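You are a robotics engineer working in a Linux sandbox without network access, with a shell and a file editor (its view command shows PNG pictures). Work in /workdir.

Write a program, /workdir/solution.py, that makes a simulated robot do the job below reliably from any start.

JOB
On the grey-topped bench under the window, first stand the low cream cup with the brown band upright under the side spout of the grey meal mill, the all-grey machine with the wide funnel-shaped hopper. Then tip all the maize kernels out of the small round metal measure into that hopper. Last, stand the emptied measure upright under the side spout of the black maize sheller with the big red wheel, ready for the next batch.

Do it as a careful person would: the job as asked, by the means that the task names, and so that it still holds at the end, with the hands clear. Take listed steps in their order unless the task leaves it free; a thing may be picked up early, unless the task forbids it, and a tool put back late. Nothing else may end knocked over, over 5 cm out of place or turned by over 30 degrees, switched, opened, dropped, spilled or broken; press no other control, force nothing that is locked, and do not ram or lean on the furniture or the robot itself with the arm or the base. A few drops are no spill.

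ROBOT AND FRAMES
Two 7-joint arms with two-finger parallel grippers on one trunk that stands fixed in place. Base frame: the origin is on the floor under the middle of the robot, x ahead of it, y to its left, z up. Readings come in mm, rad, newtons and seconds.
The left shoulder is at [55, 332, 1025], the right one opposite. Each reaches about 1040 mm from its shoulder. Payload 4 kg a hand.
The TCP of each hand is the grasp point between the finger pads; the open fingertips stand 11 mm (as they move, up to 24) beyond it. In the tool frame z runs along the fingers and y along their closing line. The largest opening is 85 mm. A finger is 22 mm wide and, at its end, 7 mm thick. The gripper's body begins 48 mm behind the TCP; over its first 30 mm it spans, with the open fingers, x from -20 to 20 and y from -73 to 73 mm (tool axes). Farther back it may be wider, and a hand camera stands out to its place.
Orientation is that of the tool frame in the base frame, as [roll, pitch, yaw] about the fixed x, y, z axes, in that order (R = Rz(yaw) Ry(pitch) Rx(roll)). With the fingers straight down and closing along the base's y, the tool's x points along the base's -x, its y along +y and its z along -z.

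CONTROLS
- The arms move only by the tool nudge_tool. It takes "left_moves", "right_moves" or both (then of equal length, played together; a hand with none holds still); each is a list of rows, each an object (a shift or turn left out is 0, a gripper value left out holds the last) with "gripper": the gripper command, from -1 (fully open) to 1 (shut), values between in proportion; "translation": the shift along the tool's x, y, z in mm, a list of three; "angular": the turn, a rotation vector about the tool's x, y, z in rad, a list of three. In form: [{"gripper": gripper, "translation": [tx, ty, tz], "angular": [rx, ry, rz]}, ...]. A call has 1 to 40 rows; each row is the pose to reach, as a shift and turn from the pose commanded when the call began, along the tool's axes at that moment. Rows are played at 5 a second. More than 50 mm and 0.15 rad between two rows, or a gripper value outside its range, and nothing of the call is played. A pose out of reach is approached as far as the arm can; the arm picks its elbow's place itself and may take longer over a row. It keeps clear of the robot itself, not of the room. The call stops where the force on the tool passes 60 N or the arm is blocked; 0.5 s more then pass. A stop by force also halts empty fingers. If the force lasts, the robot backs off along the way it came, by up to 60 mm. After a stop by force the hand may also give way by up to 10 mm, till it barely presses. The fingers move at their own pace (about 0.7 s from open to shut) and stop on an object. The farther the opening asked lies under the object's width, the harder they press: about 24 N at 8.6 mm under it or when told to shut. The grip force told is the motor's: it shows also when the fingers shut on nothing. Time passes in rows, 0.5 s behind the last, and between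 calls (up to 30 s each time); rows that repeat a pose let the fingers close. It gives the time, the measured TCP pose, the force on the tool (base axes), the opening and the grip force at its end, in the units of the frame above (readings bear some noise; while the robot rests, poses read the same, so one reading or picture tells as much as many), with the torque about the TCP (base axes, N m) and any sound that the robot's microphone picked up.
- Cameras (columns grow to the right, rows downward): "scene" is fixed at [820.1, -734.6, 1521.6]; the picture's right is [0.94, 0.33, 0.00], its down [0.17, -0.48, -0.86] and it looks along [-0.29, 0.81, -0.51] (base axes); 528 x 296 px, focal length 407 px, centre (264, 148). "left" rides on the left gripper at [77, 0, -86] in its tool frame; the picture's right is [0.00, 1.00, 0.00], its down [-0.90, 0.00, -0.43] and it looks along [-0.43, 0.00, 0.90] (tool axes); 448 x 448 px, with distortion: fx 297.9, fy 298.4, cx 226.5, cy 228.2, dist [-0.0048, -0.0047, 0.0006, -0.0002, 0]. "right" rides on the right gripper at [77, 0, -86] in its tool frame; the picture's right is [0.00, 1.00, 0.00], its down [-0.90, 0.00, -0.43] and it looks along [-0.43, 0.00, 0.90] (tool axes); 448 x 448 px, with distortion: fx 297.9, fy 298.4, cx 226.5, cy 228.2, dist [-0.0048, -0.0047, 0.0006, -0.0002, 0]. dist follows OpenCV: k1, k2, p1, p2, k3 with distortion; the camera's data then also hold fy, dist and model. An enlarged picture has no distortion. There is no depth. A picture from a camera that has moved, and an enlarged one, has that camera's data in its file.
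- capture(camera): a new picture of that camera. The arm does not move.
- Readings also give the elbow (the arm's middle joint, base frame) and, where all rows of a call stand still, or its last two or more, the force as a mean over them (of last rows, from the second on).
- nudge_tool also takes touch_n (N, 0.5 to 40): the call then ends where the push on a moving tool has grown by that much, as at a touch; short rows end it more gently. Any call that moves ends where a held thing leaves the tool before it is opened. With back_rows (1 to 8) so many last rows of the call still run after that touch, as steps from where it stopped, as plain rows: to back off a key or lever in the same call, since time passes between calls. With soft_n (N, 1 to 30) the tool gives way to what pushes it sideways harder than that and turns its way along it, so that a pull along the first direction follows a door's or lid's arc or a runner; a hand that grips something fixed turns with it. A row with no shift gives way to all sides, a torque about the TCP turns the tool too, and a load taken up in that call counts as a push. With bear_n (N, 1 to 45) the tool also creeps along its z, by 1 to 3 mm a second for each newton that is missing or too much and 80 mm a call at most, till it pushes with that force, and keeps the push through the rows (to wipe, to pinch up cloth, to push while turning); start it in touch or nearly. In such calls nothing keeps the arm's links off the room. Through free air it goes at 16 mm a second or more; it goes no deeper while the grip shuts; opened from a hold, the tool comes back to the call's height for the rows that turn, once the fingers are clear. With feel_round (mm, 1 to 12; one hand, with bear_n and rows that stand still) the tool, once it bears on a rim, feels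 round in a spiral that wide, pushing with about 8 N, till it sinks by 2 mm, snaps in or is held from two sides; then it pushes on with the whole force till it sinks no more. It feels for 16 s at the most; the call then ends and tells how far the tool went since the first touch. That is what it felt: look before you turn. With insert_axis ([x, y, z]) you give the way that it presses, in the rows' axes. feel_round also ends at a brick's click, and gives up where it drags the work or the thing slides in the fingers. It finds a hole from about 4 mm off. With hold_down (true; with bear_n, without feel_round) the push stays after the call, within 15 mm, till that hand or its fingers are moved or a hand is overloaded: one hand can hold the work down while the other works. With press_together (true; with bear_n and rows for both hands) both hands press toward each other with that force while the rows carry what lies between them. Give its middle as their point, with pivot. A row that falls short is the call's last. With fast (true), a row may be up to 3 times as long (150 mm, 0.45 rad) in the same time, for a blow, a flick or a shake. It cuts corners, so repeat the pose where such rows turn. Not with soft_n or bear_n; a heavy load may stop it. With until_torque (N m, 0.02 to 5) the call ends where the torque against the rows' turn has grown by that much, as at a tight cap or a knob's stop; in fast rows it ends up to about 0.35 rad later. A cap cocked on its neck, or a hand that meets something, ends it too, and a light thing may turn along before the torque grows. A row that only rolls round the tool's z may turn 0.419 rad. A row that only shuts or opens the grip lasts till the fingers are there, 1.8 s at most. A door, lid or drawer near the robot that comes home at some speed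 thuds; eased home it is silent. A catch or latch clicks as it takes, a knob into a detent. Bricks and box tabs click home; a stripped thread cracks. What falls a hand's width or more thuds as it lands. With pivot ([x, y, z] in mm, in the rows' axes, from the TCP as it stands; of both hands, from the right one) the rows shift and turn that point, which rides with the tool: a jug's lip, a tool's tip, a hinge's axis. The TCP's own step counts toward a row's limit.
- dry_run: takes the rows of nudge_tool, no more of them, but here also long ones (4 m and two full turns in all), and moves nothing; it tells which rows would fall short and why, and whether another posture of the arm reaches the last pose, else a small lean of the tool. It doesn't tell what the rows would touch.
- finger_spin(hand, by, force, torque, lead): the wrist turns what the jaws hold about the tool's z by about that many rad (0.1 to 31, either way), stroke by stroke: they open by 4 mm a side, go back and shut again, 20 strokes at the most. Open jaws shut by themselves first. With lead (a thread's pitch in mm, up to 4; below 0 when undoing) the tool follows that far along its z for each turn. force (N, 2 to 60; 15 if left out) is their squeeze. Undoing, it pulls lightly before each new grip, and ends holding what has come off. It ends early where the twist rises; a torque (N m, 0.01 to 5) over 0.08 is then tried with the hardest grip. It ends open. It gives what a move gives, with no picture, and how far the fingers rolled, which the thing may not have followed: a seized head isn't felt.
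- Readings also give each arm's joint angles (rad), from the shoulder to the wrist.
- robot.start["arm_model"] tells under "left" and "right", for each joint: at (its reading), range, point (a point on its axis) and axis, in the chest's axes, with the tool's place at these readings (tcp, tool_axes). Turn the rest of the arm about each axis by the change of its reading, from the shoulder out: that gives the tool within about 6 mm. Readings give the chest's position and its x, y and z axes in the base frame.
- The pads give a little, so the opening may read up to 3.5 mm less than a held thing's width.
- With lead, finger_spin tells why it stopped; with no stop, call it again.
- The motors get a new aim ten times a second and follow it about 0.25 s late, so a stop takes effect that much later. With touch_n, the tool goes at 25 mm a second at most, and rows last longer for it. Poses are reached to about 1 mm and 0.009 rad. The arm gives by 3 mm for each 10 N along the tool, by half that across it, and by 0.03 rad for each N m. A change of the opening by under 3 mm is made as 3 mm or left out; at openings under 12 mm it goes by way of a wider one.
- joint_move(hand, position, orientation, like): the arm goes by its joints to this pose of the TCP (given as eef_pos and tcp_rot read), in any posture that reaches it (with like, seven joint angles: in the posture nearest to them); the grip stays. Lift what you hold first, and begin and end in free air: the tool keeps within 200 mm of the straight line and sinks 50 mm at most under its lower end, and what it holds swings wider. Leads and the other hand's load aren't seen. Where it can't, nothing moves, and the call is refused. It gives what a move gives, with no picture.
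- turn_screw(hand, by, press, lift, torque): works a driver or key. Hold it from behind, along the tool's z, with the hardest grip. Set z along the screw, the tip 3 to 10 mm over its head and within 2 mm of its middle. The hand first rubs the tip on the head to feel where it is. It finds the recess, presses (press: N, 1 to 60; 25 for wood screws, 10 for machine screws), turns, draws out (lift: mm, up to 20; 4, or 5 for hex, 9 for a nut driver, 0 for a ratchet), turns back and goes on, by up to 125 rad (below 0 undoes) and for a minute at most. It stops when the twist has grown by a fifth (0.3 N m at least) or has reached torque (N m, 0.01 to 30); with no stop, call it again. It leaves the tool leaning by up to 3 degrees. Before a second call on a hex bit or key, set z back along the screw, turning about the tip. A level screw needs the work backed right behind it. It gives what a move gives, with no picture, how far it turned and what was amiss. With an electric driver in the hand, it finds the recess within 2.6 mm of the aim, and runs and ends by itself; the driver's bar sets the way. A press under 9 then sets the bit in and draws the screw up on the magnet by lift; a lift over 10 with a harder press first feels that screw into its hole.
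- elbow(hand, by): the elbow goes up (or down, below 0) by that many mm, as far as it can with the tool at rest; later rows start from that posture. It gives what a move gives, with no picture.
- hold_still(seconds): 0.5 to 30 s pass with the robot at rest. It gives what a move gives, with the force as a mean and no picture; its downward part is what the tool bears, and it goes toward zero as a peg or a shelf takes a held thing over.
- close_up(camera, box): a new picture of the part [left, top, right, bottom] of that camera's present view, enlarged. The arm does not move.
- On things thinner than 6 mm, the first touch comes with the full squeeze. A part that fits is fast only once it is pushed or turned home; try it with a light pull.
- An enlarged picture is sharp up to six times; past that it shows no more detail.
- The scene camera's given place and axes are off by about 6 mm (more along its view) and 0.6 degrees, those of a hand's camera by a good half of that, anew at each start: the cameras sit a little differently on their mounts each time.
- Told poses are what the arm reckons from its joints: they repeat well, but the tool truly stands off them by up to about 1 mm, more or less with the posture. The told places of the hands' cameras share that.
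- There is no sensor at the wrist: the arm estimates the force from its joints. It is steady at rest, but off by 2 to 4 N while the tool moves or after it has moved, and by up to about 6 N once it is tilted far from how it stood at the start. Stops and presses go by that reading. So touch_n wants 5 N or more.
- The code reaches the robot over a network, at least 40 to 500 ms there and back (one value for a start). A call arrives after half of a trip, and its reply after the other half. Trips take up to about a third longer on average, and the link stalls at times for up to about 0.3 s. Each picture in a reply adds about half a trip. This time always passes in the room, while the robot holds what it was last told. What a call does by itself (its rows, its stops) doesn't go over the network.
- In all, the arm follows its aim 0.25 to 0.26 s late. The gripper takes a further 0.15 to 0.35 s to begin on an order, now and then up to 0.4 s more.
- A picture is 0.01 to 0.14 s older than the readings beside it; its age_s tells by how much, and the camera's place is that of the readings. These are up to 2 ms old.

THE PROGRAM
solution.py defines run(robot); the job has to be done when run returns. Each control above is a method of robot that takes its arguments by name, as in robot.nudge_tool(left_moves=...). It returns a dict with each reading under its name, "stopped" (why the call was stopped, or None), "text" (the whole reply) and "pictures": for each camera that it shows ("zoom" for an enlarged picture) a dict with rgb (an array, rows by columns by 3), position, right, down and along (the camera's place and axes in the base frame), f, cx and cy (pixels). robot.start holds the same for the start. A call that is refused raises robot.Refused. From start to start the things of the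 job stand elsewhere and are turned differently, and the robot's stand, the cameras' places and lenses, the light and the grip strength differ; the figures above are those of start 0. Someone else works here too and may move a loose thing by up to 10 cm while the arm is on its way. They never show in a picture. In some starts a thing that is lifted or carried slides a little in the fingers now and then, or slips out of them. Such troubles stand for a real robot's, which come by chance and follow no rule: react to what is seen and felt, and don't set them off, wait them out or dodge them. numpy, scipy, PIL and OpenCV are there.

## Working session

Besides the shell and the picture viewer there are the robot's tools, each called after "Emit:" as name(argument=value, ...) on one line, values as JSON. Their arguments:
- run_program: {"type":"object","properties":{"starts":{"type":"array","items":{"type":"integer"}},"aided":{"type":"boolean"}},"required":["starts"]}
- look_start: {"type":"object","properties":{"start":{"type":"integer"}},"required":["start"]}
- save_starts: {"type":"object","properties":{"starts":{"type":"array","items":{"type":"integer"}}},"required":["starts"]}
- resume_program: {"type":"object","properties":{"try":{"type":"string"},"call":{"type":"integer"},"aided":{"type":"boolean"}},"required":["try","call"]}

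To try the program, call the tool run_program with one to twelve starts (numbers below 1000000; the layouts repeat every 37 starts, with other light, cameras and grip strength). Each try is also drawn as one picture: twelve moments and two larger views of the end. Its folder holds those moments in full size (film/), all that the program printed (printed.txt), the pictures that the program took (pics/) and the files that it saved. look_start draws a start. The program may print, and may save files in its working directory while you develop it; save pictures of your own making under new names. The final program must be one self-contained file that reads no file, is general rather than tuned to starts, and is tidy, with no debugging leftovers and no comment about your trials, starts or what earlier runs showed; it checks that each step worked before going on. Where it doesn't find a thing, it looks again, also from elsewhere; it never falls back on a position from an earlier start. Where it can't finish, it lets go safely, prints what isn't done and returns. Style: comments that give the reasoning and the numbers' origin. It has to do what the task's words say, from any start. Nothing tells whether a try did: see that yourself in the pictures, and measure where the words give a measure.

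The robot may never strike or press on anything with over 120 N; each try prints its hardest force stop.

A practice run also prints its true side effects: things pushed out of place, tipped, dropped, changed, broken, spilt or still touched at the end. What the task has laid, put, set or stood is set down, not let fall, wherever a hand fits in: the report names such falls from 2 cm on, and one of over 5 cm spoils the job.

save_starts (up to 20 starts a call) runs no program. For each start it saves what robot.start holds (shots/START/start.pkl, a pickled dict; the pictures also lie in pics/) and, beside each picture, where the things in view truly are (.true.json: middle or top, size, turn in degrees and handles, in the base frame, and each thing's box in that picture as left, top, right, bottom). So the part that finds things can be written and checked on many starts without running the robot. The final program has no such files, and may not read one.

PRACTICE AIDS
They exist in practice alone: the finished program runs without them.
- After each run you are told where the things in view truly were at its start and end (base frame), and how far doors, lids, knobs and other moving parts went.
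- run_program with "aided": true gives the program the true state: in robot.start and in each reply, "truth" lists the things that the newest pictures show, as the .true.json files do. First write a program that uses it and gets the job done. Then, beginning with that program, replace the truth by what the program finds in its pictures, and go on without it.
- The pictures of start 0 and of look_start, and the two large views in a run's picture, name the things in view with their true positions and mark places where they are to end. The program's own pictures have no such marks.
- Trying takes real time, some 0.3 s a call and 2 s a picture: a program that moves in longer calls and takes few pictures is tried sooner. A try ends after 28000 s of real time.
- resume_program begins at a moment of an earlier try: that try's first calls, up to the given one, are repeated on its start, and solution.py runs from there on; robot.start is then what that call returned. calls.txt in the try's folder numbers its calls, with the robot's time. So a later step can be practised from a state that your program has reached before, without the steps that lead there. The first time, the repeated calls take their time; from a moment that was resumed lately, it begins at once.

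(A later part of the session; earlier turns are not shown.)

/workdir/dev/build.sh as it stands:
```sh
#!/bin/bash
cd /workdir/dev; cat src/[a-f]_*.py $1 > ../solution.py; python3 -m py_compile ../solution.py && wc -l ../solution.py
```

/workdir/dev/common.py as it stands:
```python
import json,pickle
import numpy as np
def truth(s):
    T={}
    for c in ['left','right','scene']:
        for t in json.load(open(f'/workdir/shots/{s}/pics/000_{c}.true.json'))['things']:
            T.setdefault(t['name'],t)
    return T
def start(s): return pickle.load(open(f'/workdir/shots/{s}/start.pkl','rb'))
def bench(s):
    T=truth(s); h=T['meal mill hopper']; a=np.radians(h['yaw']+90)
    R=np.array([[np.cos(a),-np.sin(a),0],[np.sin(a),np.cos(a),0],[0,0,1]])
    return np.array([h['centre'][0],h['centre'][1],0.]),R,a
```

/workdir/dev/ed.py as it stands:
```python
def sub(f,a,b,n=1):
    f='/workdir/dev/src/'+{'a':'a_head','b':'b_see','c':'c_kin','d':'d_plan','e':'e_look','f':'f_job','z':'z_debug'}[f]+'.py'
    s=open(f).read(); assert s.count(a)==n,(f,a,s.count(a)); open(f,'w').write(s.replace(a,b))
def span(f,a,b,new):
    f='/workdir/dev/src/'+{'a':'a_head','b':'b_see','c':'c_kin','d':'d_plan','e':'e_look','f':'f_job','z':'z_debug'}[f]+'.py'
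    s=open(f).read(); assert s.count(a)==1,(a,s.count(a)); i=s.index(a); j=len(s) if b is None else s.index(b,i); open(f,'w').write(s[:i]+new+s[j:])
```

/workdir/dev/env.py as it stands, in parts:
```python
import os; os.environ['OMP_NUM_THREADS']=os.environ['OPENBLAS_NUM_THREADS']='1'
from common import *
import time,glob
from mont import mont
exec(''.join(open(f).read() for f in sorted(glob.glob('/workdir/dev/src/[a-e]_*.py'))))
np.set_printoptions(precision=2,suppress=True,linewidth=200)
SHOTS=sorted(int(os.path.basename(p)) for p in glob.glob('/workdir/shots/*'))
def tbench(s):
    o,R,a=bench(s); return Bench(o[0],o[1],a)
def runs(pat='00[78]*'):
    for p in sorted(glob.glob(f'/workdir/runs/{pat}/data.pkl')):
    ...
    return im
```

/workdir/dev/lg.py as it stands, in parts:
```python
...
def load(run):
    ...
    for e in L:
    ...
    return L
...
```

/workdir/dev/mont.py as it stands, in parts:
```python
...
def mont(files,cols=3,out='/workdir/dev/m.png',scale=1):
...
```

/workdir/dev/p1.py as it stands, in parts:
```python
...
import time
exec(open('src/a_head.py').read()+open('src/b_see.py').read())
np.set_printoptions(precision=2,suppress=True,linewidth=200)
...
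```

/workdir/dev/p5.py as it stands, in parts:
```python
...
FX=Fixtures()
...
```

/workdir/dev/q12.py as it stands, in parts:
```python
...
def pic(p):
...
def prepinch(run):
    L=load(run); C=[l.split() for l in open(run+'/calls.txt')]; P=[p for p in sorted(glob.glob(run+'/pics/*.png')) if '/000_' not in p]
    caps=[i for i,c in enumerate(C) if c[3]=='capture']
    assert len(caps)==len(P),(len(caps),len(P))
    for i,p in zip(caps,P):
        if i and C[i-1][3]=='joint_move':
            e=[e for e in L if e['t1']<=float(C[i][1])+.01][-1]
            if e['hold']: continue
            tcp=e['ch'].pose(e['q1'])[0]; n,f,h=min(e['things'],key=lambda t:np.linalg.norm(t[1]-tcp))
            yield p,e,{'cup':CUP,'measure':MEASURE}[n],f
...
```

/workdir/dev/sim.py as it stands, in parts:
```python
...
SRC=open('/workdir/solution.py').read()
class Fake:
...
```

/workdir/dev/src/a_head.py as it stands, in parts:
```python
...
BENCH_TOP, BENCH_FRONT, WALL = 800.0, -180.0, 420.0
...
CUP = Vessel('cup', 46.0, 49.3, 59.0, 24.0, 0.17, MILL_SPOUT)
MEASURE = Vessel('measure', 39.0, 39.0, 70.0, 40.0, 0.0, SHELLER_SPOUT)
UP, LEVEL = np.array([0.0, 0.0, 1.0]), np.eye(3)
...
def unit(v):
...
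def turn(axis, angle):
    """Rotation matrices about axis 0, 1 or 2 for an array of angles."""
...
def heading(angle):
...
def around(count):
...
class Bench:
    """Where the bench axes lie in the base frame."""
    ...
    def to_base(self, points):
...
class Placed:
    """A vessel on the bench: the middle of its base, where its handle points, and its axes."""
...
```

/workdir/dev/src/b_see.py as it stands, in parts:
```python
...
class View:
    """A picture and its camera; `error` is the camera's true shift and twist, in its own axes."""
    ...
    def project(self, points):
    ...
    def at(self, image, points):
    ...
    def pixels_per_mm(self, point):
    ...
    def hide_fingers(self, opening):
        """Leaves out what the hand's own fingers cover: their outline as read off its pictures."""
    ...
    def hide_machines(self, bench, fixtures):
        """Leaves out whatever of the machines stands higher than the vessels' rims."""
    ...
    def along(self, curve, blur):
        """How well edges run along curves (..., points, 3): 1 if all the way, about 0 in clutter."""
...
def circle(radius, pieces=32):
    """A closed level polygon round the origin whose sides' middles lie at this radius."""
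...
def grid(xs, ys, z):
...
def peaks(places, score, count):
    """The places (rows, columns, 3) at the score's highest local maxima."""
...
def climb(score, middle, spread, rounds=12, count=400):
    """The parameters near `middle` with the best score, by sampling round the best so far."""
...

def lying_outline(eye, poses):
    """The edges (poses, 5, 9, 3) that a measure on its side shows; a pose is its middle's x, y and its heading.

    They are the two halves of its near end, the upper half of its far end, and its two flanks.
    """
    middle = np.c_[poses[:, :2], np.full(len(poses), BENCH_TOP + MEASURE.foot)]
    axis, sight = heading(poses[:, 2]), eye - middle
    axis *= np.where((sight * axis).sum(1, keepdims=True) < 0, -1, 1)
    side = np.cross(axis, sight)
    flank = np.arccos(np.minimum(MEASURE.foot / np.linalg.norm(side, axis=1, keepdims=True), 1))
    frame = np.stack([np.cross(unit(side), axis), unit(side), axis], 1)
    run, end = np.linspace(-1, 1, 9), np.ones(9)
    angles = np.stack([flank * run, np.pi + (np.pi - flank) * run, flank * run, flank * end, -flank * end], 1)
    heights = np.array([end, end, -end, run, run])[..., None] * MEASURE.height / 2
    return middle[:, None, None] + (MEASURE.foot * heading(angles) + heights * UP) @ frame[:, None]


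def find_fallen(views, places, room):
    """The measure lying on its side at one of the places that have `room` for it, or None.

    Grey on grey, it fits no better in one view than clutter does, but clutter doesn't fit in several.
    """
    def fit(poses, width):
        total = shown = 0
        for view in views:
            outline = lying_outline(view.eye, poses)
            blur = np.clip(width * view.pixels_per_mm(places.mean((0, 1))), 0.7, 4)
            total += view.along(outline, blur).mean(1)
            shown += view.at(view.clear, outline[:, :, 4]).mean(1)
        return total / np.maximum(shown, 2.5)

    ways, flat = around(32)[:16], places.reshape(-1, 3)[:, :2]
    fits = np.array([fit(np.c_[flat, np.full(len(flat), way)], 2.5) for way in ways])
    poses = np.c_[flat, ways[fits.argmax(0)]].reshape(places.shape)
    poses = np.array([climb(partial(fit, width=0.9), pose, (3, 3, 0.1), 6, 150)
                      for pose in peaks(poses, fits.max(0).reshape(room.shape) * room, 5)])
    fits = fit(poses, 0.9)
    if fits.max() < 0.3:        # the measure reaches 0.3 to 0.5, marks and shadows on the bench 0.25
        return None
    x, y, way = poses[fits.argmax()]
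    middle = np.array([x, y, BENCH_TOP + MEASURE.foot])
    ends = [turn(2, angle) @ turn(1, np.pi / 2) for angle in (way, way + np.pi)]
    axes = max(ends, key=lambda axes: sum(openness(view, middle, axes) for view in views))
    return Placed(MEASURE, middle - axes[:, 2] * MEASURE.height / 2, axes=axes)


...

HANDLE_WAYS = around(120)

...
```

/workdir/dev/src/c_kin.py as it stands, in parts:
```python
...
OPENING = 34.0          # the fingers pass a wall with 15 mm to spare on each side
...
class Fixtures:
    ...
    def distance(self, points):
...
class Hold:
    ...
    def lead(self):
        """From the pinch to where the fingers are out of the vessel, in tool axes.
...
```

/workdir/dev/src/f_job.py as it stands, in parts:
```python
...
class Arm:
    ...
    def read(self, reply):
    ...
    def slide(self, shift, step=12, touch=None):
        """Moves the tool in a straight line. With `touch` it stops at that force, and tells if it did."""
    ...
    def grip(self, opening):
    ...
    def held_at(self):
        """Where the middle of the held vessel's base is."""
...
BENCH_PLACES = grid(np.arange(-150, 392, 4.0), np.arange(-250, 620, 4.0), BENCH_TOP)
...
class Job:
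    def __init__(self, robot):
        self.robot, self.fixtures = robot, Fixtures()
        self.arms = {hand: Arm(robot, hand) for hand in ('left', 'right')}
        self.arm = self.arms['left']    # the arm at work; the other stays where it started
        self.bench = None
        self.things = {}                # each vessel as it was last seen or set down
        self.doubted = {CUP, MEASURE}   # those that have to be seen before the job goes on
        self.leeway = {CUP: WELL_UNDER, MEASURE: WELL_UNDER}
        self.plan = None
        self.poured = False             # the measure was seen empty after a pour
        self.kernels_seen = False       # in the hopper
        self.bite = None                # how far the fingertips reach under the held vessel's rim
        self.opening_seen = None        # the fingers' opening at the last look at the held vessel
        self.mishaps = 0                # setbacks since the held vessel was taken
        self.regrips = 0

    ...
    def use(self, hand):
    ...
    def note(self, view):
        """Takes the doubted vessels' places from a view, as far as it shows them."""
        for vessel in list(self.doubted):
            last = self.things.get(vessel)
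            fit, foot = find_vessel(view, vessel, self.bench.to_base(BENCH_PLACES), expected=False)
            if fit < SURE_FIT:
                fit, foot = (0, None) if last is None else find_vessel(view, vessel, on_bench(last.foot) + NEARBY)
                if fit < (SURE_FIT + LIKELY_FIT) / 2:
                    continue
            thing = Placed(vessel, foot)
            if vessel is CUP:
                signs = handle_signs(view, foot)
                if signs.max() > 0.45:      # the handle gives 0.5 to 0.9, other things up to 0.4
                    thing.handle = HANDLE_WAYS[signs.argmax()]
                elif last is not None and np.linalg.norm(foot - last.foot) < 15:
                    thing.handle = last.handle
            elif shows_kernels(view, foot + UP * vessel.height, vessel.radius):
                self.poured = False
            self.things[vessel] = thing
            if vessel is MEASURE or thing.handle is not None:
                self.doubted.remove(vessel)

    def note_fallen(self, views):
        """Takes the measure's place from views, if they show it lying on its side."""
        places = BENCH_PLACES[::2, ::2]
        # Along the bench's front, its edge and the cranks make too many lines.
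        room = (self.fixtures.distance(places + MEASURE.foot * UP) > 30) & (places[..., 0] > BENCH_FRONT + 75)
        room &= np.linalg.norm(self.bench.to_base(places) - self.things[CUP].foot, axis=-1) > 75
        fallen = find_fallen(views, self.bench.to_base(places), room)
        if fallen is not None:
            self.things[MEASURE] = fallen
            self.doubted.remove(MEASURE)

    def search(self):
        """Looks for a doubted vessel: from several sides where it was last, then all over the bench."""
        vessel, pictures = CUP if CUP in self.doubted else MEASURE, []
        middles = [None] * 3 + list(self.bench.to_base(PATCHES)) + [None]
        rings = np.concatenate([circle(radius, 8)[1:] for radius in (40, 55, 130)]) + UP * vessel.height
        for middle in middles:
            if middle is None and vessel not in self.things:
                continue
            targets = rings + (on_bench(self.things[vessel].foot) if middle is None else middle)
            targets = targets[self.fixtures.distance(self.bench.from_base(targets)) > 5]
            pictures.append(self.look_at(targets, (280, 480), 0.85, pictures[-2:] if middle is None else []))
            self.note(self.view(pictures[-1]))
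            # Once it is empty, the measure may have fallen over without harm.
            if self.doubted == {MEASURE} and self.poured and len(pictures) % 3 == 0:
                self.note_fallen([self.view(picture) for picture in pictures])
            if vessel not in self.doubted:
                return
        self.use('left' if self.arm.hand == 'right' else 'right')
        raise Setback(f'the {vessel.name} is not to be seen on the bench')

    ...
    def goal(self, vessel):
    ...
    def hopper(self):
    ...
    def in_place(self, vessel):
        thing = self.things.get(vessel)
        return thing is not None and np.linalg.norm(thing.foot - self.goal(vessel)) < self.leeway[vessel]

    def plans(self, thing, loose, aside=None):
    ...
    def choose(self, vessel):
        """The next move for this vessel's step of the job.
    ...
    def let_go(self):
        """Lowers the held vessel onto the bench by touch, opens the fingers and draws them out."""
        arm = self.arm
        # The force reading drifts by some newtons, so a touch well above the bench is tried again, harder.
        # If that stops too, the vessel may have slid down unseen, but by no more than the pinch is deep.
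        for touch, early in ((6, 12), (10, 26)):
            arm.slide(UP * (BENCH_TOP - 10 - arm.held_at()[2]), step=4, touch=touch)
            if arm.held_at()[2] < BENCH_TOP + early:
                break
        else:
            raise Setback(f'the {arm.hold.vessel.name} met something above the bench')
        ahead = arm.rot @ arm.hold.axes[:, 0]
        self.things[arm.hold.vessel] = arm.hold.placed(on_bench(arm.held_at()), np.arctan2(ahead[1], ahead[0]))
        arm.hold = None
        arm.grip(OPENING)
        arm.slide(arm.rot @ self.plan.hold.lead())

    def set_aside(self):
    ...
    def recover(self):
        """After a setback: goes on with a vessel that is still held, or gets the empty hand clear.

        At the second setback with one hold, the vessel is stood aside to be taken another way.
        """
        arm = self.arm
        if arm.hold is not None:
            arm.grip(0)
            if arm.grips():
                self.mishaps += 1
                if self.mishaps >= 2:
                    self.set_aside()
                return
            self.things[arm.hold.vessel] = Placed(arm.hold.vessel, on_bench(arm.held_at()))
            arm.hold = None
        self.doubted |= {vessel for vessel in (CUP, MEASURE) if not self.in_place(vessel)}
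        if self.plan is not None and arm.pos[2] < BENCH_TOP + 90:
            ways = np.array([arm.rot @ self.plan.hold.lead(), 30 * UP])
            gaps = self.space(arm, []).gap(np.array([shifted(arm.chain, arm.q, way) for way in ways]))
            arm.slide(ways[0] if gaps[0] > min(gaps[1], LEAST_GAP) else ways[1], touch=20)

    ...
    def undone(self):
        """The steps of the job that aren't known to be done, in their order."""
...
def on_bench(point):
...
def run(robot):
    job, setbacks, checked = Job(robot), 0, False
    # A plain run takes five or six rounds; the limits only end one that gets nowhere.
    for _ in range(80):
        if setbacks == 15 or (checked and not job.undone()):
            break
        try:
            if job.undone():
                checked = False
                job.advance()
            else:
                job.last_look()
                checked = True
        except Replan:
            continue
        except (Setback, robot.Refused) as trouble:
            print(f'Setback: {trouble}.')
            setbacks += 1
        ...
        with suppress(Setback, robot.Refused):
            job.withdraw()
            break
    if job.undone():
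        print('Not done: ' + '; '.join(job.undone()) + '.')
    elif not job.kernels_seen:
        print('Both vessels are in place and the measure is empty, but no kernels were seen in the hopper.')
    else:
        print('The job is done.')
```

View /workdir/runs/021_start1/film.png

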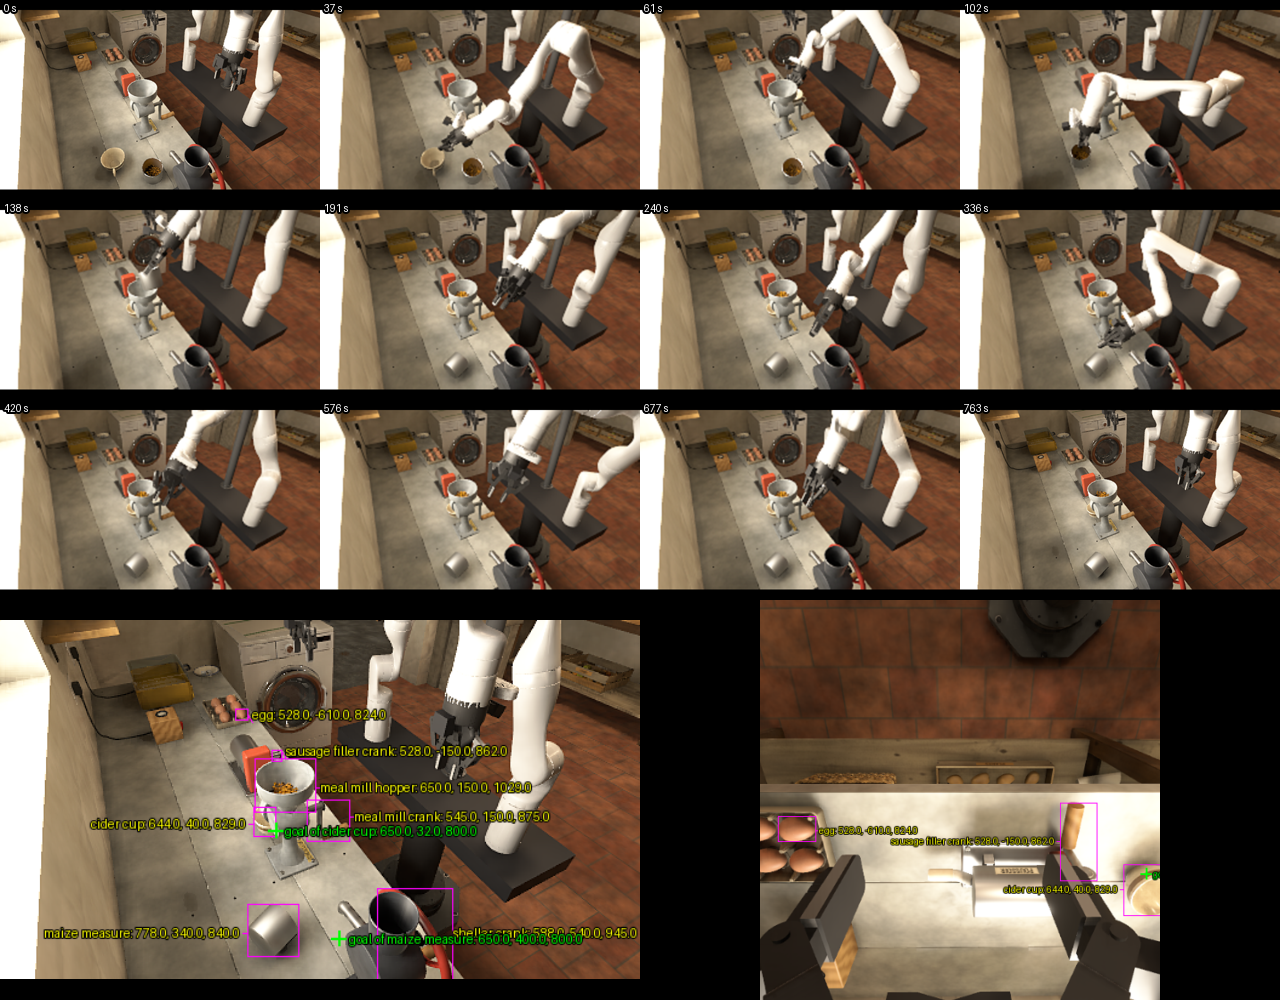

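```bash
cd /workdir/dev; cat lg.py | head -20; cat > q17.py <<'E'
from q12 import *
from mont import mont
ims=[]
for run,T,k0 in (('../runs/021_start1',(778,340,840.),125),('../runs/021_start9',(794,-64,840.),110)):
  L=load(run); B=Bench(*L[-1]['bench']); T=np.array(T); n=0
  for p in sorted(glob.glob(run+'/pics/*.png')):
    if int(os.path.basename(p).split('_')[0])<k0 or 'scene' in p: continue
    P=pic(p); V=View(P); V.hide_fingers(85); V.hide_machines(B,FX)
    if V.at(V.clear,T+circle(45)).mean()<0.7: continue
    c=V.project(T); s=V.pixels_per_mm(T)*85
    M=np.float32([[80/s,0,80-c[0]*80/s],[0,80/s,80-c[1]*80/s]])
    im=cv2.warpAffine(P['rgb'][...,::-1].copy(),M,(160,160),flags=cv2.INTER_CUBIC); d=V.eye-T
    cv2.putText(im,os.path.basename(p)[:3]+' az%d el%d'%(np.degrees(np.arctan2(d[1],d[0])),np.degrees(np.arcsin(unit(d)[2]))),(3,14),0,0.45,(0,255,0),1)
    ims.append(im); n+=1
    if n==7: break
mont(ims,7)
E
python3 q17.py
```

```text
from env import *
from p5 import FX
import sys,re
def load(run):
    s=int(re.search(r'start(\d+)',run).group(1)); st=start(s%37); ch={h:Chain(st,h) for h in('left','right')}; L=pickle.load(open(run+'/log.pkl','rb'))
    for e in L:
        o='left' if e['hand']=='right' else 'right'; V={'cup':CUP,'measure':MEASURE}; H=e['hold'] and Hold(V[e['hold'][0]],*e['hold'][1:])
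        e['sp']=Space(ch[e['hand']],FX,Bench(*e['bench']),[Placed(V[n],f,h) for n,f,h in e['things'] if not H or n!=H.vessel.name],parked_balls(ch[o],np.array(st[o+'_joint angles'])),H); e['ch']=ch[e['hand']]
    return L
if __name__=='__main__':
  for run in sys.argv[1:]:
    for e in load(run):
        dev=np.abs(e['q1']-e['q']).max(); dur=e['t1']-e['t']; exp=1+np.abs(e['q']-e['q0']).max()/.32
        g=e['sp'].gap(np.linspace(e['q0'],e['q1'],12))
        if 'err' in e or dev>.27 or g.min()<4 or dur>exp+1.5 and np.abs(e['q']-e['q0']).max()>.75:
            print(run[-12:],f"t{e['t']:.0f} {e['hand'][0]} {e['hold'] and e['hold'][0]} dur {dur:.1f}/{exp:.1f} dev {dev:.2f} gap {g[0]:.0f}/{g.min():.0f}/{g[-1]:.0f} slack {e['ch'].slack(e['q']):.2f} {e.get('err','')[:50]}")
            if dev>.27 and 'err' not in e: print('     ',e['q0'],'\n     ',e['q'],'\n     ',e['q1'] if 'no way' not in e.get('err','') else '')
```

View /workdir/dev/m.png

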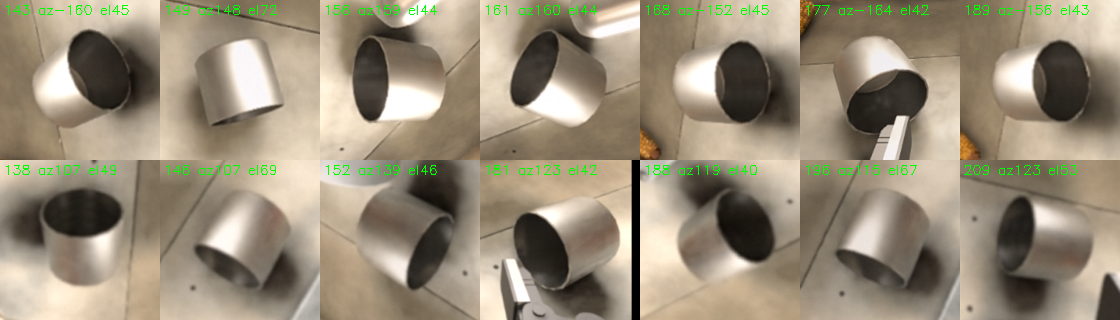

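```bash
cd /workdir/dev; grep -n "capture" ../runs/021_start4/calls.txt | awk '{print $1,$2}' | tr '\n' ' '; cat > q18.py <<'E'
from q12 import *
def cases():
    yield '../runs/020_start257',lambda B:((715,129),.26),120,999
    yield '../runs/021_start1',lambda B:((778,340),np.radians(-156)),140,999
    yield '../runs/021_start9',lambda B:((794,-64),np.radians(91)),130,999
    for f,a,k0,k1 in(((288,-145),86,85,112),((316,-94),91,120,146)):
        yield '../runs/021_start4',(lambda B,f=f,a=a:(B.to_base(np.r_[f,0]+35*heading(np.radians(a)))[:2],np.radians(a)+B.yaw)),k0,k1
def views(run,k0,k1,B):
    for p in sorted(glob.glob(run+'/pics/*.png')):
        if not k0<=int(os.path.basename(p).split('_')[0])<=k1 or 'scene' in p: continue
        V=View(pic(p)); V.hide_fingers(85); V.hide_machines(B,FX); V.name=os.path.basename(p)[:3]; yield V
if __name__=='__main__':
 np.set_printoptions(precision=2,suppress=True,linewidth=150)
 for run,f,k0,k1 in cases():
  L=load(run); B=Bench(*L[-1]['bench']); xy,w=f(B); T=np.r_[xy,840.]; out=[[],[]]
  for V in views(run,k0,k1,B):
    if V.at(V.clear,T+circle(45)).mean()<0.9 or np.linalg.norm(V.eye-T)<230: continue
    best=climb(lambda t:V.along(lying_outline(V.eye,t),1.0).mean(1),(*xy,w),(3,3,.08),6,150)
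    for k in (0,1):
        a=turn(2,best[2]+k*np.pi)@turn(1,np.pi/2); m=np.r_[best[:2],840]+35*a[:,2]
        c=unit(V.eye-m)@a[:,2]
        if c<0.2: continue
        g=grid(np.array([-12.,12]),np.linspace(-30,30,9),0.)
        b=V.at(V.colour[...,0],m+g@a.T)
        A=np.ptp(b.mean(0))
        bench=np.median(V.at(V.colour,m+circle(110)-40*UP),0)
        hue=V.at(V.colour,m+g@a.T).mean((0,1))-bench
        out[k].append((c,A,b.mean(0).min()-bench[0],b[1].mean()-b[0].mean(),*hue))
  for n,o in zip(('mouth','base'),out):
    if o: print(run[-10:],n,len(o)); print(np.percentile(o,[10,50,90],axis=0))
E
python3 q18.py
```

```text
1:1 1.5 7:7 13.5 11:11 19.6 23:23 35.6 28:28 41.7 34:34 51.3 39:39 57.0 42:42 67.4 47:47 74.0 51:51 79.5 80:80 116.5 81:81 116.7 92:92 134.3 97:97 143.4 103:103 154.3 115:115 177.5 120:120 184.5 128:128 194.3 133:133 203.2 141:141 219.5 148:148 237.2 153:153 244.0 155:155 245.9 164:164 256.0 169:169 261.6 173:173 267.8 178:178 274.9 185:185 285.7 0_start257 mouth 2
[[ 0.24  0.46 -1.07  0.23 -0.82 -0.   -0.02]
 [ 0.35  0.5  -0.98  0.27 -0.72  0.   -0.02]
 [ 0.45  0.54 -0.89  0.3  -0.63  0.   -0.01]]
0_start257 base 35
[[ 0.24  0.11 -0.77 -0.17 -0.67  0.03  0.05]
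 [ 0.55  0.2  -0.68 -0.08 -0.58  0.05  0.06]
 [ 0.73  0.32 -0.49 -0.05 -0.45  0.06  0.09]]
021_start1 mouth 38
[[ 0.28  0.3  -1.72 -0.07 -1.48  0.02 -0.  ]
 [ 0.59  0.48 -1.61 -0.   -1.34  0.03  0.02]
 [ 0.69  0.63 -1.53  0.07 -1.23  0.05  0.05]]
021_start9 mouth 36
[[ 0.35  0.23 -1.72  0.15 -1.58 -0.    0.  ]
 [ 0.48  0.36 -1.52  0.24 -1.26  0.01  0.02]
 [ 0.66  0.52 -1.13  0.35 -0.97  0.03  0.04]]
021_start9 base 13
[[ 0.31  0.1  -0.56 -0.11 -0.51 -0.01 -0.  ]
 [ 0.4   0.12 -0.47 -0.09 -0.38 -0.    0.  ]
 [ 0.49  0.17 -0.14 -0.07 -0.06  0.02  0.04]]
021_start4 base 1
[[ 0.56  0.63 -0.16  0.07  0.1  -0.01 -0.06]
 [ 0.56  0.63 -0.16  0.07  0.1  -0.01 -0.06]
 [ 0.56  0.63 -0.16  0.07  0.1  -0.01 -0.06]]
```

```bash
cd /workdir/dev; cat > e1.py <<'E'
from ed import *
span('b','def lying_outline(eye, poses):','HANDLE_WAYS = ','''def measure_outline(eye, poses):
    """The edges (poses, 5, 9, 3) that the measure shows; a pose is x, y, heading, and 1 if it lies on its side.

    They are the two halves of its near end, the outer half of its far end, and its two flanks.
    """
    lying = poses[:, 3:] > 0.5
    middle = np.c_[poses[:, :2], BENCH_TOP + np.where(lying, MEASURE.foot, MEASURE.height / 2)]
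    axis, sight = np.where(lying, heading(poses[:, 2]), UP), eye - middle
    axis *= np.where((sight * axis).sum(1, keepdims=True) < 0, -1, 1)
    side = np.cross(axis, sight)
    flank = np.arccos(np.minimum(MEASURE.foot / np.linalg.norm(side, axis=1, keepdims=True), 1))
    frame = np.stack([np.cross(unit(side), axis), unit(side), axis], 1)
    run, end = np.linspace(-1, 1, 9), np.ones(9)
    angles = np.stack([flank * run, np.pi + (np.pi - flank) * run, flank * run, flank * end, -flank * end], 1)
    heights = np.array([end, end, -end, run, run])[..., None] * MEASURE.height / 2
    return middle[:, None, None] + (MEASURE.foot * heading(angles) + heights * UP) @ frame[:, None]


def find_dropped(views, places, room):
    """The measure, standing or lying, at one of the places that have `room` for it; or None.

    This takes several views. In a single one, clutter fits as well as grey metal on the grey bench, and
    the mouth of a lying measure may look just like the rim of a standing one.
    """
    def fit(poses, width):
        total = shown = 0
        for view in views:
            outline = measure_outline(view.eye, poses)
            blur = np.clip(width * view.pixels_per_mm(places.mean((0, 1))), 0.7, 4)
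            total += view.along(outline, blur).mean(1)
            shown += view.at(view.clear, outline[:, :, 4]).mean(1)
        return total / np.maximum(shown, 2.5)

    flat, found = places.reshape(-1, 3)[:, :2], []
    for lying, ways in ((0, np.zeros(1)), (1, around(32)[:16])):
        fits = np.array([fit(np.c_[flat, np.tile((way, lying), (len(flat), 1))], 2.5) for way in ways])
        poses = np.c_[flat, ways[fits.argmax(0)], np.full(len(flat), lying)].reshape(*room.shape, 4)
        found += [climb(partial(fit, width=0.9), pose, (3, 3, 0.1, 0), 6, 150)
                  for pose in peaks(poses, fits.max(0).reshape(room.shape) * room, 3)]
    fits = fit(np.array(found), 0.9)
    if fits.max() < 0.3:        # the measure reaches 0.3 to 0.7, marks and shadows on the bench 0.25
        return None
    x, y, way, lying = found[fits.argmax()]
    if lying < 0.5:
        return Placed(MEASURE, np.array([x, y, BENCH_TOP]))
    middle = np.array([x, y, BENCH_TOP + MEASURE.foot])
    ends = [turn(2, angle) @ turn(1, np.pi / 2) for angle in (way, way + np.pi)]
    axes = max(ends, key=lambda axes: sum(openness(view, middle, axes) for view in views))
    return Placed(MEASURE, middle - axes[:, 2] * MEASURE.height / 2, axes=axes)


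def openness(view, middle, axes):
    """Above zero if that end of a lying measure to which its z points looks open, below if it looks closed.

    The inside is much darker than the bench and lit from above, which adds up to 1.2 or more. The flat
    base mirrors the bench, and its own shadow low down: 0.7 at most. A grazing view counts less.
    """
    face = middle + grid(np.array([-12, 12]), np.linspace(-30, 30, 9), MEASURE.height / 2) @ axes.T
    upper, lower = view.at(view.colour[..., 0], face)
    bench = np.median(view.at(view.colour[..., 0], middle + circle(110) - MEASURE.foot * UP))
    signs = bench - (upper + lower).min() / 2 + (lower - upper).mean()
    facing = unit(view.eye - face.mean((0, 1))) @ axes[:, 2]
    return np.clip(signs - 0.9, -0.4, 0.4) * max(facing - 0.15, 0) * view.at(view.clear, face).min()


''')
E
python3 e1.py; ./build.sh src/z_debug.py; cat > q16.py <<'E'
from q18 import *
P0=grid(np.arange(-150,392,8.),np.arange(-250,620,8.),BENCH_TOP)
room=(FX.distance(P0+40*UP)>30)&(np.linalg.norm(P0[...,:2]-(0,-118),axis=-1)>75)&(P0[...,0]>-105)
src=open('src/b_see.py').read(); src=src[src.index('def find_dropped'):src.index('HANDLE_WAYS = ')].replace("    if fits.max() < 0.3: ","    INFO[:]=[fits,np.array(found)]\n    if 0:"); INFO=[]; exec(src)
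if __name__=='__main__':
 for run,f,k0,k1 in cases():
  L=load(run); B=Bench(*L[-1]['bench']); xy,w=f(B); T=np.r_[xy,840.]; PL=B.to_base(P0)
  Vs=[V for V in views(run,k0,k1,B) if np.linalg.norm(V.eye-T)>230 and V.at(V.clear,T+circle(45)).mean()>0.5]; o=[]
  for k in range(0,min(len(Vs)-2,30),3):
    r=find_dropped(Vs[k:k+3],PL,room); ff,P=INFO; ok=(np.linalg.norm(P[:,:2]-T[:2],axis=1)<20)&(P[:,3]>.5)
    o.append(f"{ff[ok].max(initial=0):.2f}/{ff[~ok].max():.2f}{'L' if P[~ok][ff[~ok].argmax(),3]>.5 else 'U'}{'' if r.axes[:,2]@heading(w)>.99 else '!!'}")
  print(run[-10:],*o)
E
python3 q16.py
```

```text
1607 ../solution.py
0_start257 0.52/0.34U 0.42/0.26U 0.38/0.25L 0.42/0.16L 0.52/0.31L 0.52/0.25U 0.43/0.24U 0.46/0.27U 0.51/0.36U 0.50/0.33U
021_start1 0.56/0.30U 0.55/0.24U 0.60/0.32U 0.62/0.28U 0.55/0.36U 0.58/0.30U 0.53/0.28U 0.60/0.32U 0.62/0.30U 0.55/0.33U
021_start9 0.45/0.22U 0.40/0.24U 0.60/0.27L 0.42/0.26U 0.37/0.20U 0.53/0.28L 0.49/0.25U 0.45/0.23U 0.42/0.23U 0.49/0.21L
021_start4
021_start4
```

```bash
cd /workdir/dev; cat > e1.py <<'E'
from ed import *
span('f','    def note_fallen(self, views):','    def search(self):','''    def note_dropped(self, views):
        """Takes the place of a measure that has slipped out, and may have fallen over, from several views."""
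        places = BENCH_PLACES[::2, ::2]
        # Along the bench's front, its edge and the cranks make too many lines.
        room = (self.fixtures.distance(places + MEASURE.foot * UP) > 30) & (places[..., 0] > BENCH_FRONT + 75)
        room &= np.linalg.norm(self.bench.to_base(places) - self.things[CUP].foot, axis=-1) > 75
        thing = find_dropped(views, self.bench.to_base(places), room)
        if thing is not None:
            self.things[MEASURE] = thing
            self.doubted.remove(MEASURE)
            self.spilt |= not (thing.upright or self.poured)

''')
sub('f','''            # Once it is empty, the measure may have fallen over without harm.
            if self.doubted == {MEASURE} and self.poured and len(pictures) % 3 == 0:
                self.note_fallen([self.view(picture) for picture in pictures])
''','''            if vessel is MEASURE and self.dropped and len(pictures) % 3 == 0:
                self.note_dropped([self.view(picture) for picture in pictures])
''')
sub('f','''        for vessel in list(self.doubted):
            last =''','''        for vessel in self.doubted - ({MEASURE} if self.dropped else set()):
            last =''')
sub('f','''        self.kernels_seen = False       # in the hopper
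''','''        self.kernels_seen = False       # in the hopper
        self.dropped = False            # the measure has slipped out and not been set down since
        self.spilt = False              # it fell over before it was empty
''')
sub('f','''        arm.hold = None
        arm.grip(OPENING)
        arm.slide(arm.rot @ self.plan.hold.lead())
''','''        self.dropped &= arm.hold.vessel is not MEASURE
        arm.hold = None
        arm.grip(OPENING)
        arm.slide(arm.rot @ self.plan.hold.lead())
''')
sub('f','''            self.things[arm.hold.vessel] = Placed(arm.hold.vessel, on_bench(arm.held_at()))
            arm.hold = None
        self.doubted |= {vessel for vessel in (CUP, MEASURE) if not self.in_place(vessel)}
''','''            self.things[arm.hold.vessel] = Placed(arm.hold.vessel, on_bench(arm.held_at()))
            self.doubted.add(arm.hold.vessel)
            self.dropped |= arm.hold.vessel is MEASURE
            arm.hold = None
        self.doubted |= {vessel for vessel in (CUP, MEASURE) if not self.in_place(vessel)}
''')
sub('f','''        return thing is not None and np.linalg.norm(thing.foot - self.goal(vessel)) < self.leeway[vessel]
''','''        return thing is not None and np.linalg.norm(thing.foot - self.goal(vessel)) < self.leeway[vessel]
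''')
sub('f','''    if job.undone():
        print('Not done: ' + '; '.join(job.undone()) + '.')
''','''    if job.spilt:
        print('The measure fell over before it was empty; the kernels that it spilt are not in the hopper.')
    if job.undone():
        print('Not done: ' + '; '.join(job.undone()) + '.')
''')
sub('f','''    else:
        print('The job is done.')''','''    elif not job.spilt:
        print('The job is done.')''')
E
python3 e1.py; ./build.sh src/z_debug.py; cat env.py; sed -n 1,200p sim.py
```

```text
1614 ../solution.py
import os; os.environ['OMP_NUM_THREADS']=os.environ['OPENBLAS_NUM_THREADS']='1'
from common import *
import time,glob
from mont import mont
exec(''.join(open(f).read() for f in sorted(glob.glob('/workdir/dev/src/[a-e]_*.py'))))
np.set_printoptions(precision=2,suppress=True,linewidth=200)
SHOTS=sorted(int(os.path.basename(p)) for p in glob.glob('/workdir/shots/*'))
def tbench(s):
    o,R,a=bench(s); return Bench(o[0],o[1],a)
def runs(pat='00[78]*'):
    for p in sorted(glob.glob(f'/workdir/runs/{pat}/data.pkl')):
        yield int(p.split('start')[1].split('/')[0]), pickle.load(open(p,'rb'))
def draw(pic,V,curves,sc=2,col=(0,255,0),im=None):
    if im is None: im=cv2.resize(pic['rgb'][:,:,::-1],None,fx=sc,fy=sc,interpolation=cv2.INTER_CUBIC)
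    for c in curves: cv2.polylines(im,[np.int32(((V.project(c)+.5)*sc-.5)*16)],False,col,1,cv2.LINE_AA,4)
    return im
"""Offline stand-in: kinematics only, perception replaced by the truth. usage: sim.py [-v] [-m] [-s] starts"""
import os; os.environ['OMP_NUM_THREADS']=os.environ['OPENBLAS_NUM_THREADS']='1'
from common import *
import sys,io,contextlib,re,time,traceback
from scipy.spatial.transform import Rotation
from multiprocessing import Pool
SRC=open('/workdir/solution.py').read()
class Fake:
    class Refused(Exception): pass
    def __init__(s,n,ns,mover,slip,seed):
        s.start=start(n%37); T=truth(n%37); s.ns=ns; s.rng=np.random.default_rng(seed); o,R,a=bench(n%37); s.B=ns['Bench'](o[0],o[1],a)
        s.ch={h:ns['Chain'](s.start,h) for h in('left','right')}; s.q={h:np.array(s.start[h+'_joint angles']) for h in s.ch}; s.w={h:85 for h in s.ch}; s.held=None; s.t=0
        c=T['cider cup']; a=np.radians(c['yaw']); s.foot={'cup':np.array(c['centre'][:2]+[800])-12*np.array([np.cos(a),np.sin(a),0]),'measure':np.array(T['maize measure']['centre'][:2]+[800.])}
        s.handle=a; s.full=True; s.mover=s.rng.choice(['cup','measure']) if mover else None; s.slip=slip; s.fx=ns['Fixtures'](); s.top={}
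    def reply(s):
        r=dict(stopped=None,text='',pictures={},time=s.t)
        if s.held:
            h,n,off,up,hd=s.held; p,R=s.ch[h].pose(s.q[h]); s.foot[n]=p+R@off; s.top[n]=max(s.top.get(n,0),round(s.foot[n][2]-800))
            if n=='cup': s.handle=np.arctan2(*(R@hd)[1::-1])
            if n=='measure' and (R@up)[2]<-.4: s.full=False
            if s.slip and s.rng.random()<.25 and 12<s.foot[n][2]-800<60 and s.fx.distance(s.B.from_base(s.foot[n]*(1,1,0)+(0,0,830)))>50:
                s.slip=False; s.held=None; s.w[h]=0; s.foot[n][2]=800; print('SLIP',n,s.B.from_base(s.foot[n]).round())
        for h in s.ch:
            p,R=s.ch[h].pose(s.q[h]); r.update({h+'_eef_pos':p,h+'_tcp_rot':Rotation.from_matrix(R).as_euler('xyz'),h+'_joint angles':s.q[h],h+'_grip_width':s.w[h]})
            if s.mover and np.linalg.norm(p-s.foot[s.mover])<200 and not s.held:
                n=s.mover; s.mover=None; o='cup' if n=='measure' else 'measure'
                for _ in range(99):
                    a=s.rng.uniform(0,6.3); f=s.foot[n]+s.rng.uniform(40,100)*np.array([np.cos(a),np.sin(a),0])
                    if np.linalg.norm(f-s.foot[o])>120 and s.fx.distance(s.B.from_base(f+(0,0,30)))>55 and (n=='measure' or s.fx.distance(s.B.from_base(f+s.ns['handle_middle'](np.array(s.handle))))>20): s.foot[n]=f; print('MOVED',n,s.B.from_base(f).round()); break
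        return r
    def capture(s,camera):
        if camera=='scene': return dict(pictures={camera:s.start['pictures']['scene']})
        p,R=s.ch[camera].pose(s.q[camera]); A=R@s.ns['CAMERA_AXES']
        return dict(pictures={camera:dict(s.start['pictures'][camera],position=p+R@s.ns['CAMERA_PLACE'],right=A[:,0],down=A[:,1],along=A[:,2])})
    def hold_still(s,seconds): s.t+=seconds; return s.reply()
    def joint_move(s,hand,position,orientation,like): s.t+=1+np.abs(s.q[hand]-like).max()*3; s.q[hand]=np.array(like); return s.reply()
    def nudge_tool(s,**k):
        h='left' if 'left_moves' in k else 'right'; rows=k[h+'_moves']; assert len(rows)<=40; row=rows[-1]; p,R=s.ch[h].pose(s.q[h]); s.t+=2; d=R@row.get('translation',[0,0,0]); stop=None
        if s.held and d[2]<-.1 and s.foot[s.held[1]][2]+d[2]<799: d*=(799-s.foot[s.held[1]][2])/d[2]; stop='touch'
        s.q[h]=s.ch[h].solve(s.q[h],p+d,R@Rotation.from_rotvec(row.get('angular',[0,0,0])).as_matrix())[0][0]
        if 'gripper' in row:
            was=s.w[h]; s.w[h]=(1-row['gripper'])*42.5
            if s.held and s.w[h]>9: assert s.foot[s.held[1]][2]<812; s.foot[s.held[1]][2]=800; s.held=None
            if row['gripper']>.95:
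                n=min(s.foot,key=lambda n:np.linalg.norm(p-s.foot[n]))
                if s.held or (was>20 and np.linalg.norm((p-s.foot[n])[:2])<80 and p[2]<885):
                    s.w[h]=8; s.held=s.held or (h,n,R.T@(s.foot[n]-p),R[2],R.T@[np.cos(s.handle),np.sin(s.handle),0])
        return dict(s.reply(),stopped=stop)
def one(a):
    n,opt=a; ns={'__name__':'__main__'}; exec(SRC,ns); f=Fake(n,ns,'-m' in opt,'-s' in opt,n)
    def find_vessel(view,v,places,*a,**k):
        foot=f.foot[v.name]; seen=view.at(view.clear,foot+ns['rim_of'](v)).mean()
        return (0.85*min(1,seen/.5),foot.copy()) if np.linalg.norm(places-foot,axis=-1).min()<5 and seen>.2 else (0,None)
    ns.update(find_vessel=find_vessel,rough_bench=lambda v:(f.B,3),fine_bench=lambda v,b:(f.B,np.zeros(6),.7),find_shift=lambda *a:(np.zeros(3),Rotation.identity(),.7),
      shows_kernels=lambda v,m,r:f.full if r>36 else not f.full,handle_signs=lambda v,foot:np.cos(ns['HANDLE_WAYS']-f.handle)*v.at(v.clear,(foot+ns['handle_middle'](np.array(f.handle)))[None])[0])
    b=io.StringIO(); t=time.time(); err=''
    with contextlib.redirect_stdout(b):
        try: ns['run'](f)
        except Exception as e: err='CRASH '+traceback.format_exc()[-700:]
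    o=b.getvalue(); ok='job is done' in o and not f.full
    if '-v' in opt: return f'{n} {err}\n{o}'
    return f"{n} {'' if ok else 'FAIL'}{err} cpu{time.time()-t:.0f} T{f.t:.0f} z{list(f.top.values())} "+'; '.join(re.sub(r'^ *\d+ choose |lean |to \[0, (-118|250)\] |val |\d+s$|[a-z]{3}(?= (left|right))|eft|ight','',l).strip()[:60] for l in o.split('\n') if re.search('choose|Setback|MOVED|SLIP|Not done',l))
if __name__=='__main__':
    opt=[a for a in sys.argv[1:] if a[0]=='-']; S=[int(a) for a in sys.argv[1:] if a[0]!='-'] or range(37)
    for l in Pool(2).imap(one,[(n,opt) for n in S]): print(l,flush=True)
```

```bash
cd /workdir/dev; cat > e1.py <<'E'
from ed import *
sub('f','''        self.use('left' if self.arm.hand == 'right' else 'right')
''','''        self.dropped = False    # the next round trusts single views again, which see into more corners
        self.use('left' if self.arm.hand == 'right' else 'right')
''')
E
python3 e1.py; ./build.sh; cat > q19.py <<'E'
from sim import *
def one(n):
    ns={'__name__':'__main__'}; exec(SRC,ns); f=Fake(n,ns,0,0,n); g=type('G',(),ns); J=ns['Job'](f); J.bench=f.B; J.poured=True; rng=np.random.default_rng(n); o=[]
    C,M=ns['CUP'],ns['MEASURE']; J.things[C]=ns['Placed'](C,J.goal(C),f.B.yaw)
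    for k in range(4):
        while 1:
            p=np.array([rng.uniform(-60,330),rng.uniform(-150,330),840])
            if J.fixtures.distance(p)>55 and np.hypot(p[0],p[1]+118)>110: break
        w=rng.uniform(-np.pi,np.pi); a=ns['turn'](2,w+f.B.yaw)@ns['turn'](1,np.pi/2); J.things[M]=ns['Placed'](M,f.B.to_base(p)-35*a[:,2],axes=a)
        try: pl=J.choose(M); r=f"{np.degrees(np.arccos(-pl.hold.axes[2,2])):.0f}{'' if np.linalg.norm(pl.result.foot-J.goal(M))<1 else 'A'}"
        except Exception as e: r='NONE'
        o.append(f'({p[0]:.0f},{p[1]:.0f},{np.degrees(w):.0f}){r}')
    return f'{n} '+' '.join(o)
for l in Pool(2).imap(one,range(0,37,3)): print(l,flush=True)
E
time python3 q19.py
```

```text
1568 ../solution.py
0 (188,-21,-165)70 (-54,240,149)56 (177,200,16)NONE (305,242,-179)56
3 (252,129,-146)63 (109,80,-122)70 (226,-95,-39)63 (142,57,31)NONE
6 (150,15,-47)56 (187,174,-61)56 (205,-91,-161)70 (272,-146,172)63
9 (279,-12,37)NONE (243,194,150)70 (129,-119,-178)NONE (246,1,74)70
12 (201,-95,143)48 (275,-149,15)NONE (103,68,-11)NONE (302,-26,-112)56
15 (210,242,-56)56 (-43,124,-127)70 (220,16,-15)70 (321,225,124)70
18 (96,194,-79)63 (160,159,28)NONE (125,-91,-67)56 (-50,204,62)NONE
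21 (245,141,76)NONE (-25,153,173)56 (314,174,-109)70 (22,260,72)NONE
24 (164,93,23)NONE (162,270,-149)63 (230,244,76)48 (100,303,-169)NONE
27 (212,1,-136)70 (248,-145,-108)56 (234,-21,104)63 (116,161,142)56
30 (-24,134,102)NONE (278,7,-141)56 (96,134,-90)56 (191,283,-39)56
33 (113,123,147)56 (39,133,-51)63 (235,111,-107)70 (141,-34,-162)NONE
36 (289,44,66)63 (139,107,135)63 (45,215,151)NONE (187,-140,-14)NONE
real	1m19.328s
user	2m31.223s
sys	0m0.256s
```

```bash
cd /workdir/runs; for f in */dbg.txt; do if grep -q "slipped" $f; then echo "== $f"; grep -B5 "slipped" $f | cut -c1-80 | grep -v "survey\|placed"; fi; done; echo; grep -h "hold \[" 019*/dbg.txt 020*/dbg.txt | grep -v unseen | awk '{$1="";print}' | sed 's/ hold //; s/bite /b/' | tr -s ' ' | tr '\n' ';'
```

```text
== 019_start236/dbg.txt
  50     w 7.5 > 3.1 z 18
  54   hold [-3  0  6] unseen
  62 choose measure right lean 56 to [0, 250] val 63 4s
  82     w 9.2 > 0.0 z 185
  82 SETBACK the measure has slipped out of the fingers
== 019_start241/dbg.txt
  59 search c[244,-41]-179 m[138,239]
  59 choose cup right lean 63 to [0, -118] val 55 2s
  83 choose measure right lean 63 to [0, 250] val 66 4s
 102     w 8.8 > 0.0 z 91
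 102 SETBACK the measure has slipped out of the fingers
== 020_start257/dbg.txt
 110     w 9.2 > 8.5 z 272
 136     w 8.1 > 7.2 z 336
 143     w 7.2 > 6.0 z 319
 144   hold [2 0 2] bite 22
 151     w 6.0 > 0.0 z 244
 151 SETBACK the measure has slipped out of the fingers
== 021_start4/dbg.txt
  57 choose measure right lean 63 to [0, 250] val 66 5s
 102     w 9.2 > 7.5 z 354
 121     w 7.1 > 6.1 z 148
 125     w 6.1 > 2.7 z 86
 128     w 2.7 > 0.0 z 70
 128 SETBACK the measure has slipped out of the fingers
 154 search m[288,-145]L86 c[0,-117]145
 154 choose measure right lean 70 to [0, 250] val 37 2s
 184     w 7.1 > 2.7 z 58
 184   hold [-1  0 11] bite 14
 189     w 2.7 > 0.0 z 49
 189 SETBACK the measure has slipped out of the fingers

[-2 -5 4] b15;[ 1 -2 -4] b22;[ 4 -2 3] b23;[-3 0 6] b17;[ 0 -2 1] b17;[ 3 -1 5] b19;[-1 6 -1] b17;[ 0 -1 4] b21;[3 2 2] b22;[-1 -1 3] b16;[-1 1 7] b15;[3 0 3] b19;[-1 -1 3] b17;[ 2 -4 4] b17;[-2 -4 3] b15;[ 2 -3 2] b24;[-2 3 2] b17;[1 1 3] b20;[4 2 1] b23;[ 2 -1 4] b20;[-1 -2 3] b18;[-1 -3 4] b15;[2 1 7] b18;[-4 0 4] b15;[ 2 2 -3] b21;[ 7 -1 6] b21;[-2 -2 2] b18;[ 4 3 -5] b28;[-3 1 3] b13;[ 1 0 -3] b22;[2 0 2] b22;[-1 2 4] b17;[5 1 2] b25;[ 9 2 16] b21;[14 5 14] b24;[ 3 -1 2] b23;[-2 -3 5] b18;
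```

```bash
cd /workdir/dev; ./build.sh src/z_debug.py; sed -i 's/    ns.update(find_vessel=find_vessel,/    ns.update(find_dropped=lambda v,p,r:ns["Placed"](ns["MEASURE"],f.foot["measure"].copy()),find_vessel=find_vessel,/' sim.py; timeout 500 python3 sim.py -s 2 7; ./build.sh "src/z_debug.py src/y_lay.py"
```

```text
1615 ../solution.py
2  cpu15 T199 z[81, 367] l 63 45; SLIP cup [  -0. -118.  800.]; Setback: the cup has slipped out of the fingers.; meas l 56 67
7  cpu16 T250 z[92, 367] l 70 21; SLIP cup [ -51. -112.  800.]; Setback: the cup has slipped out of the fingers.; l 63 51; meas l 48 52
1637 ../solution.py
```

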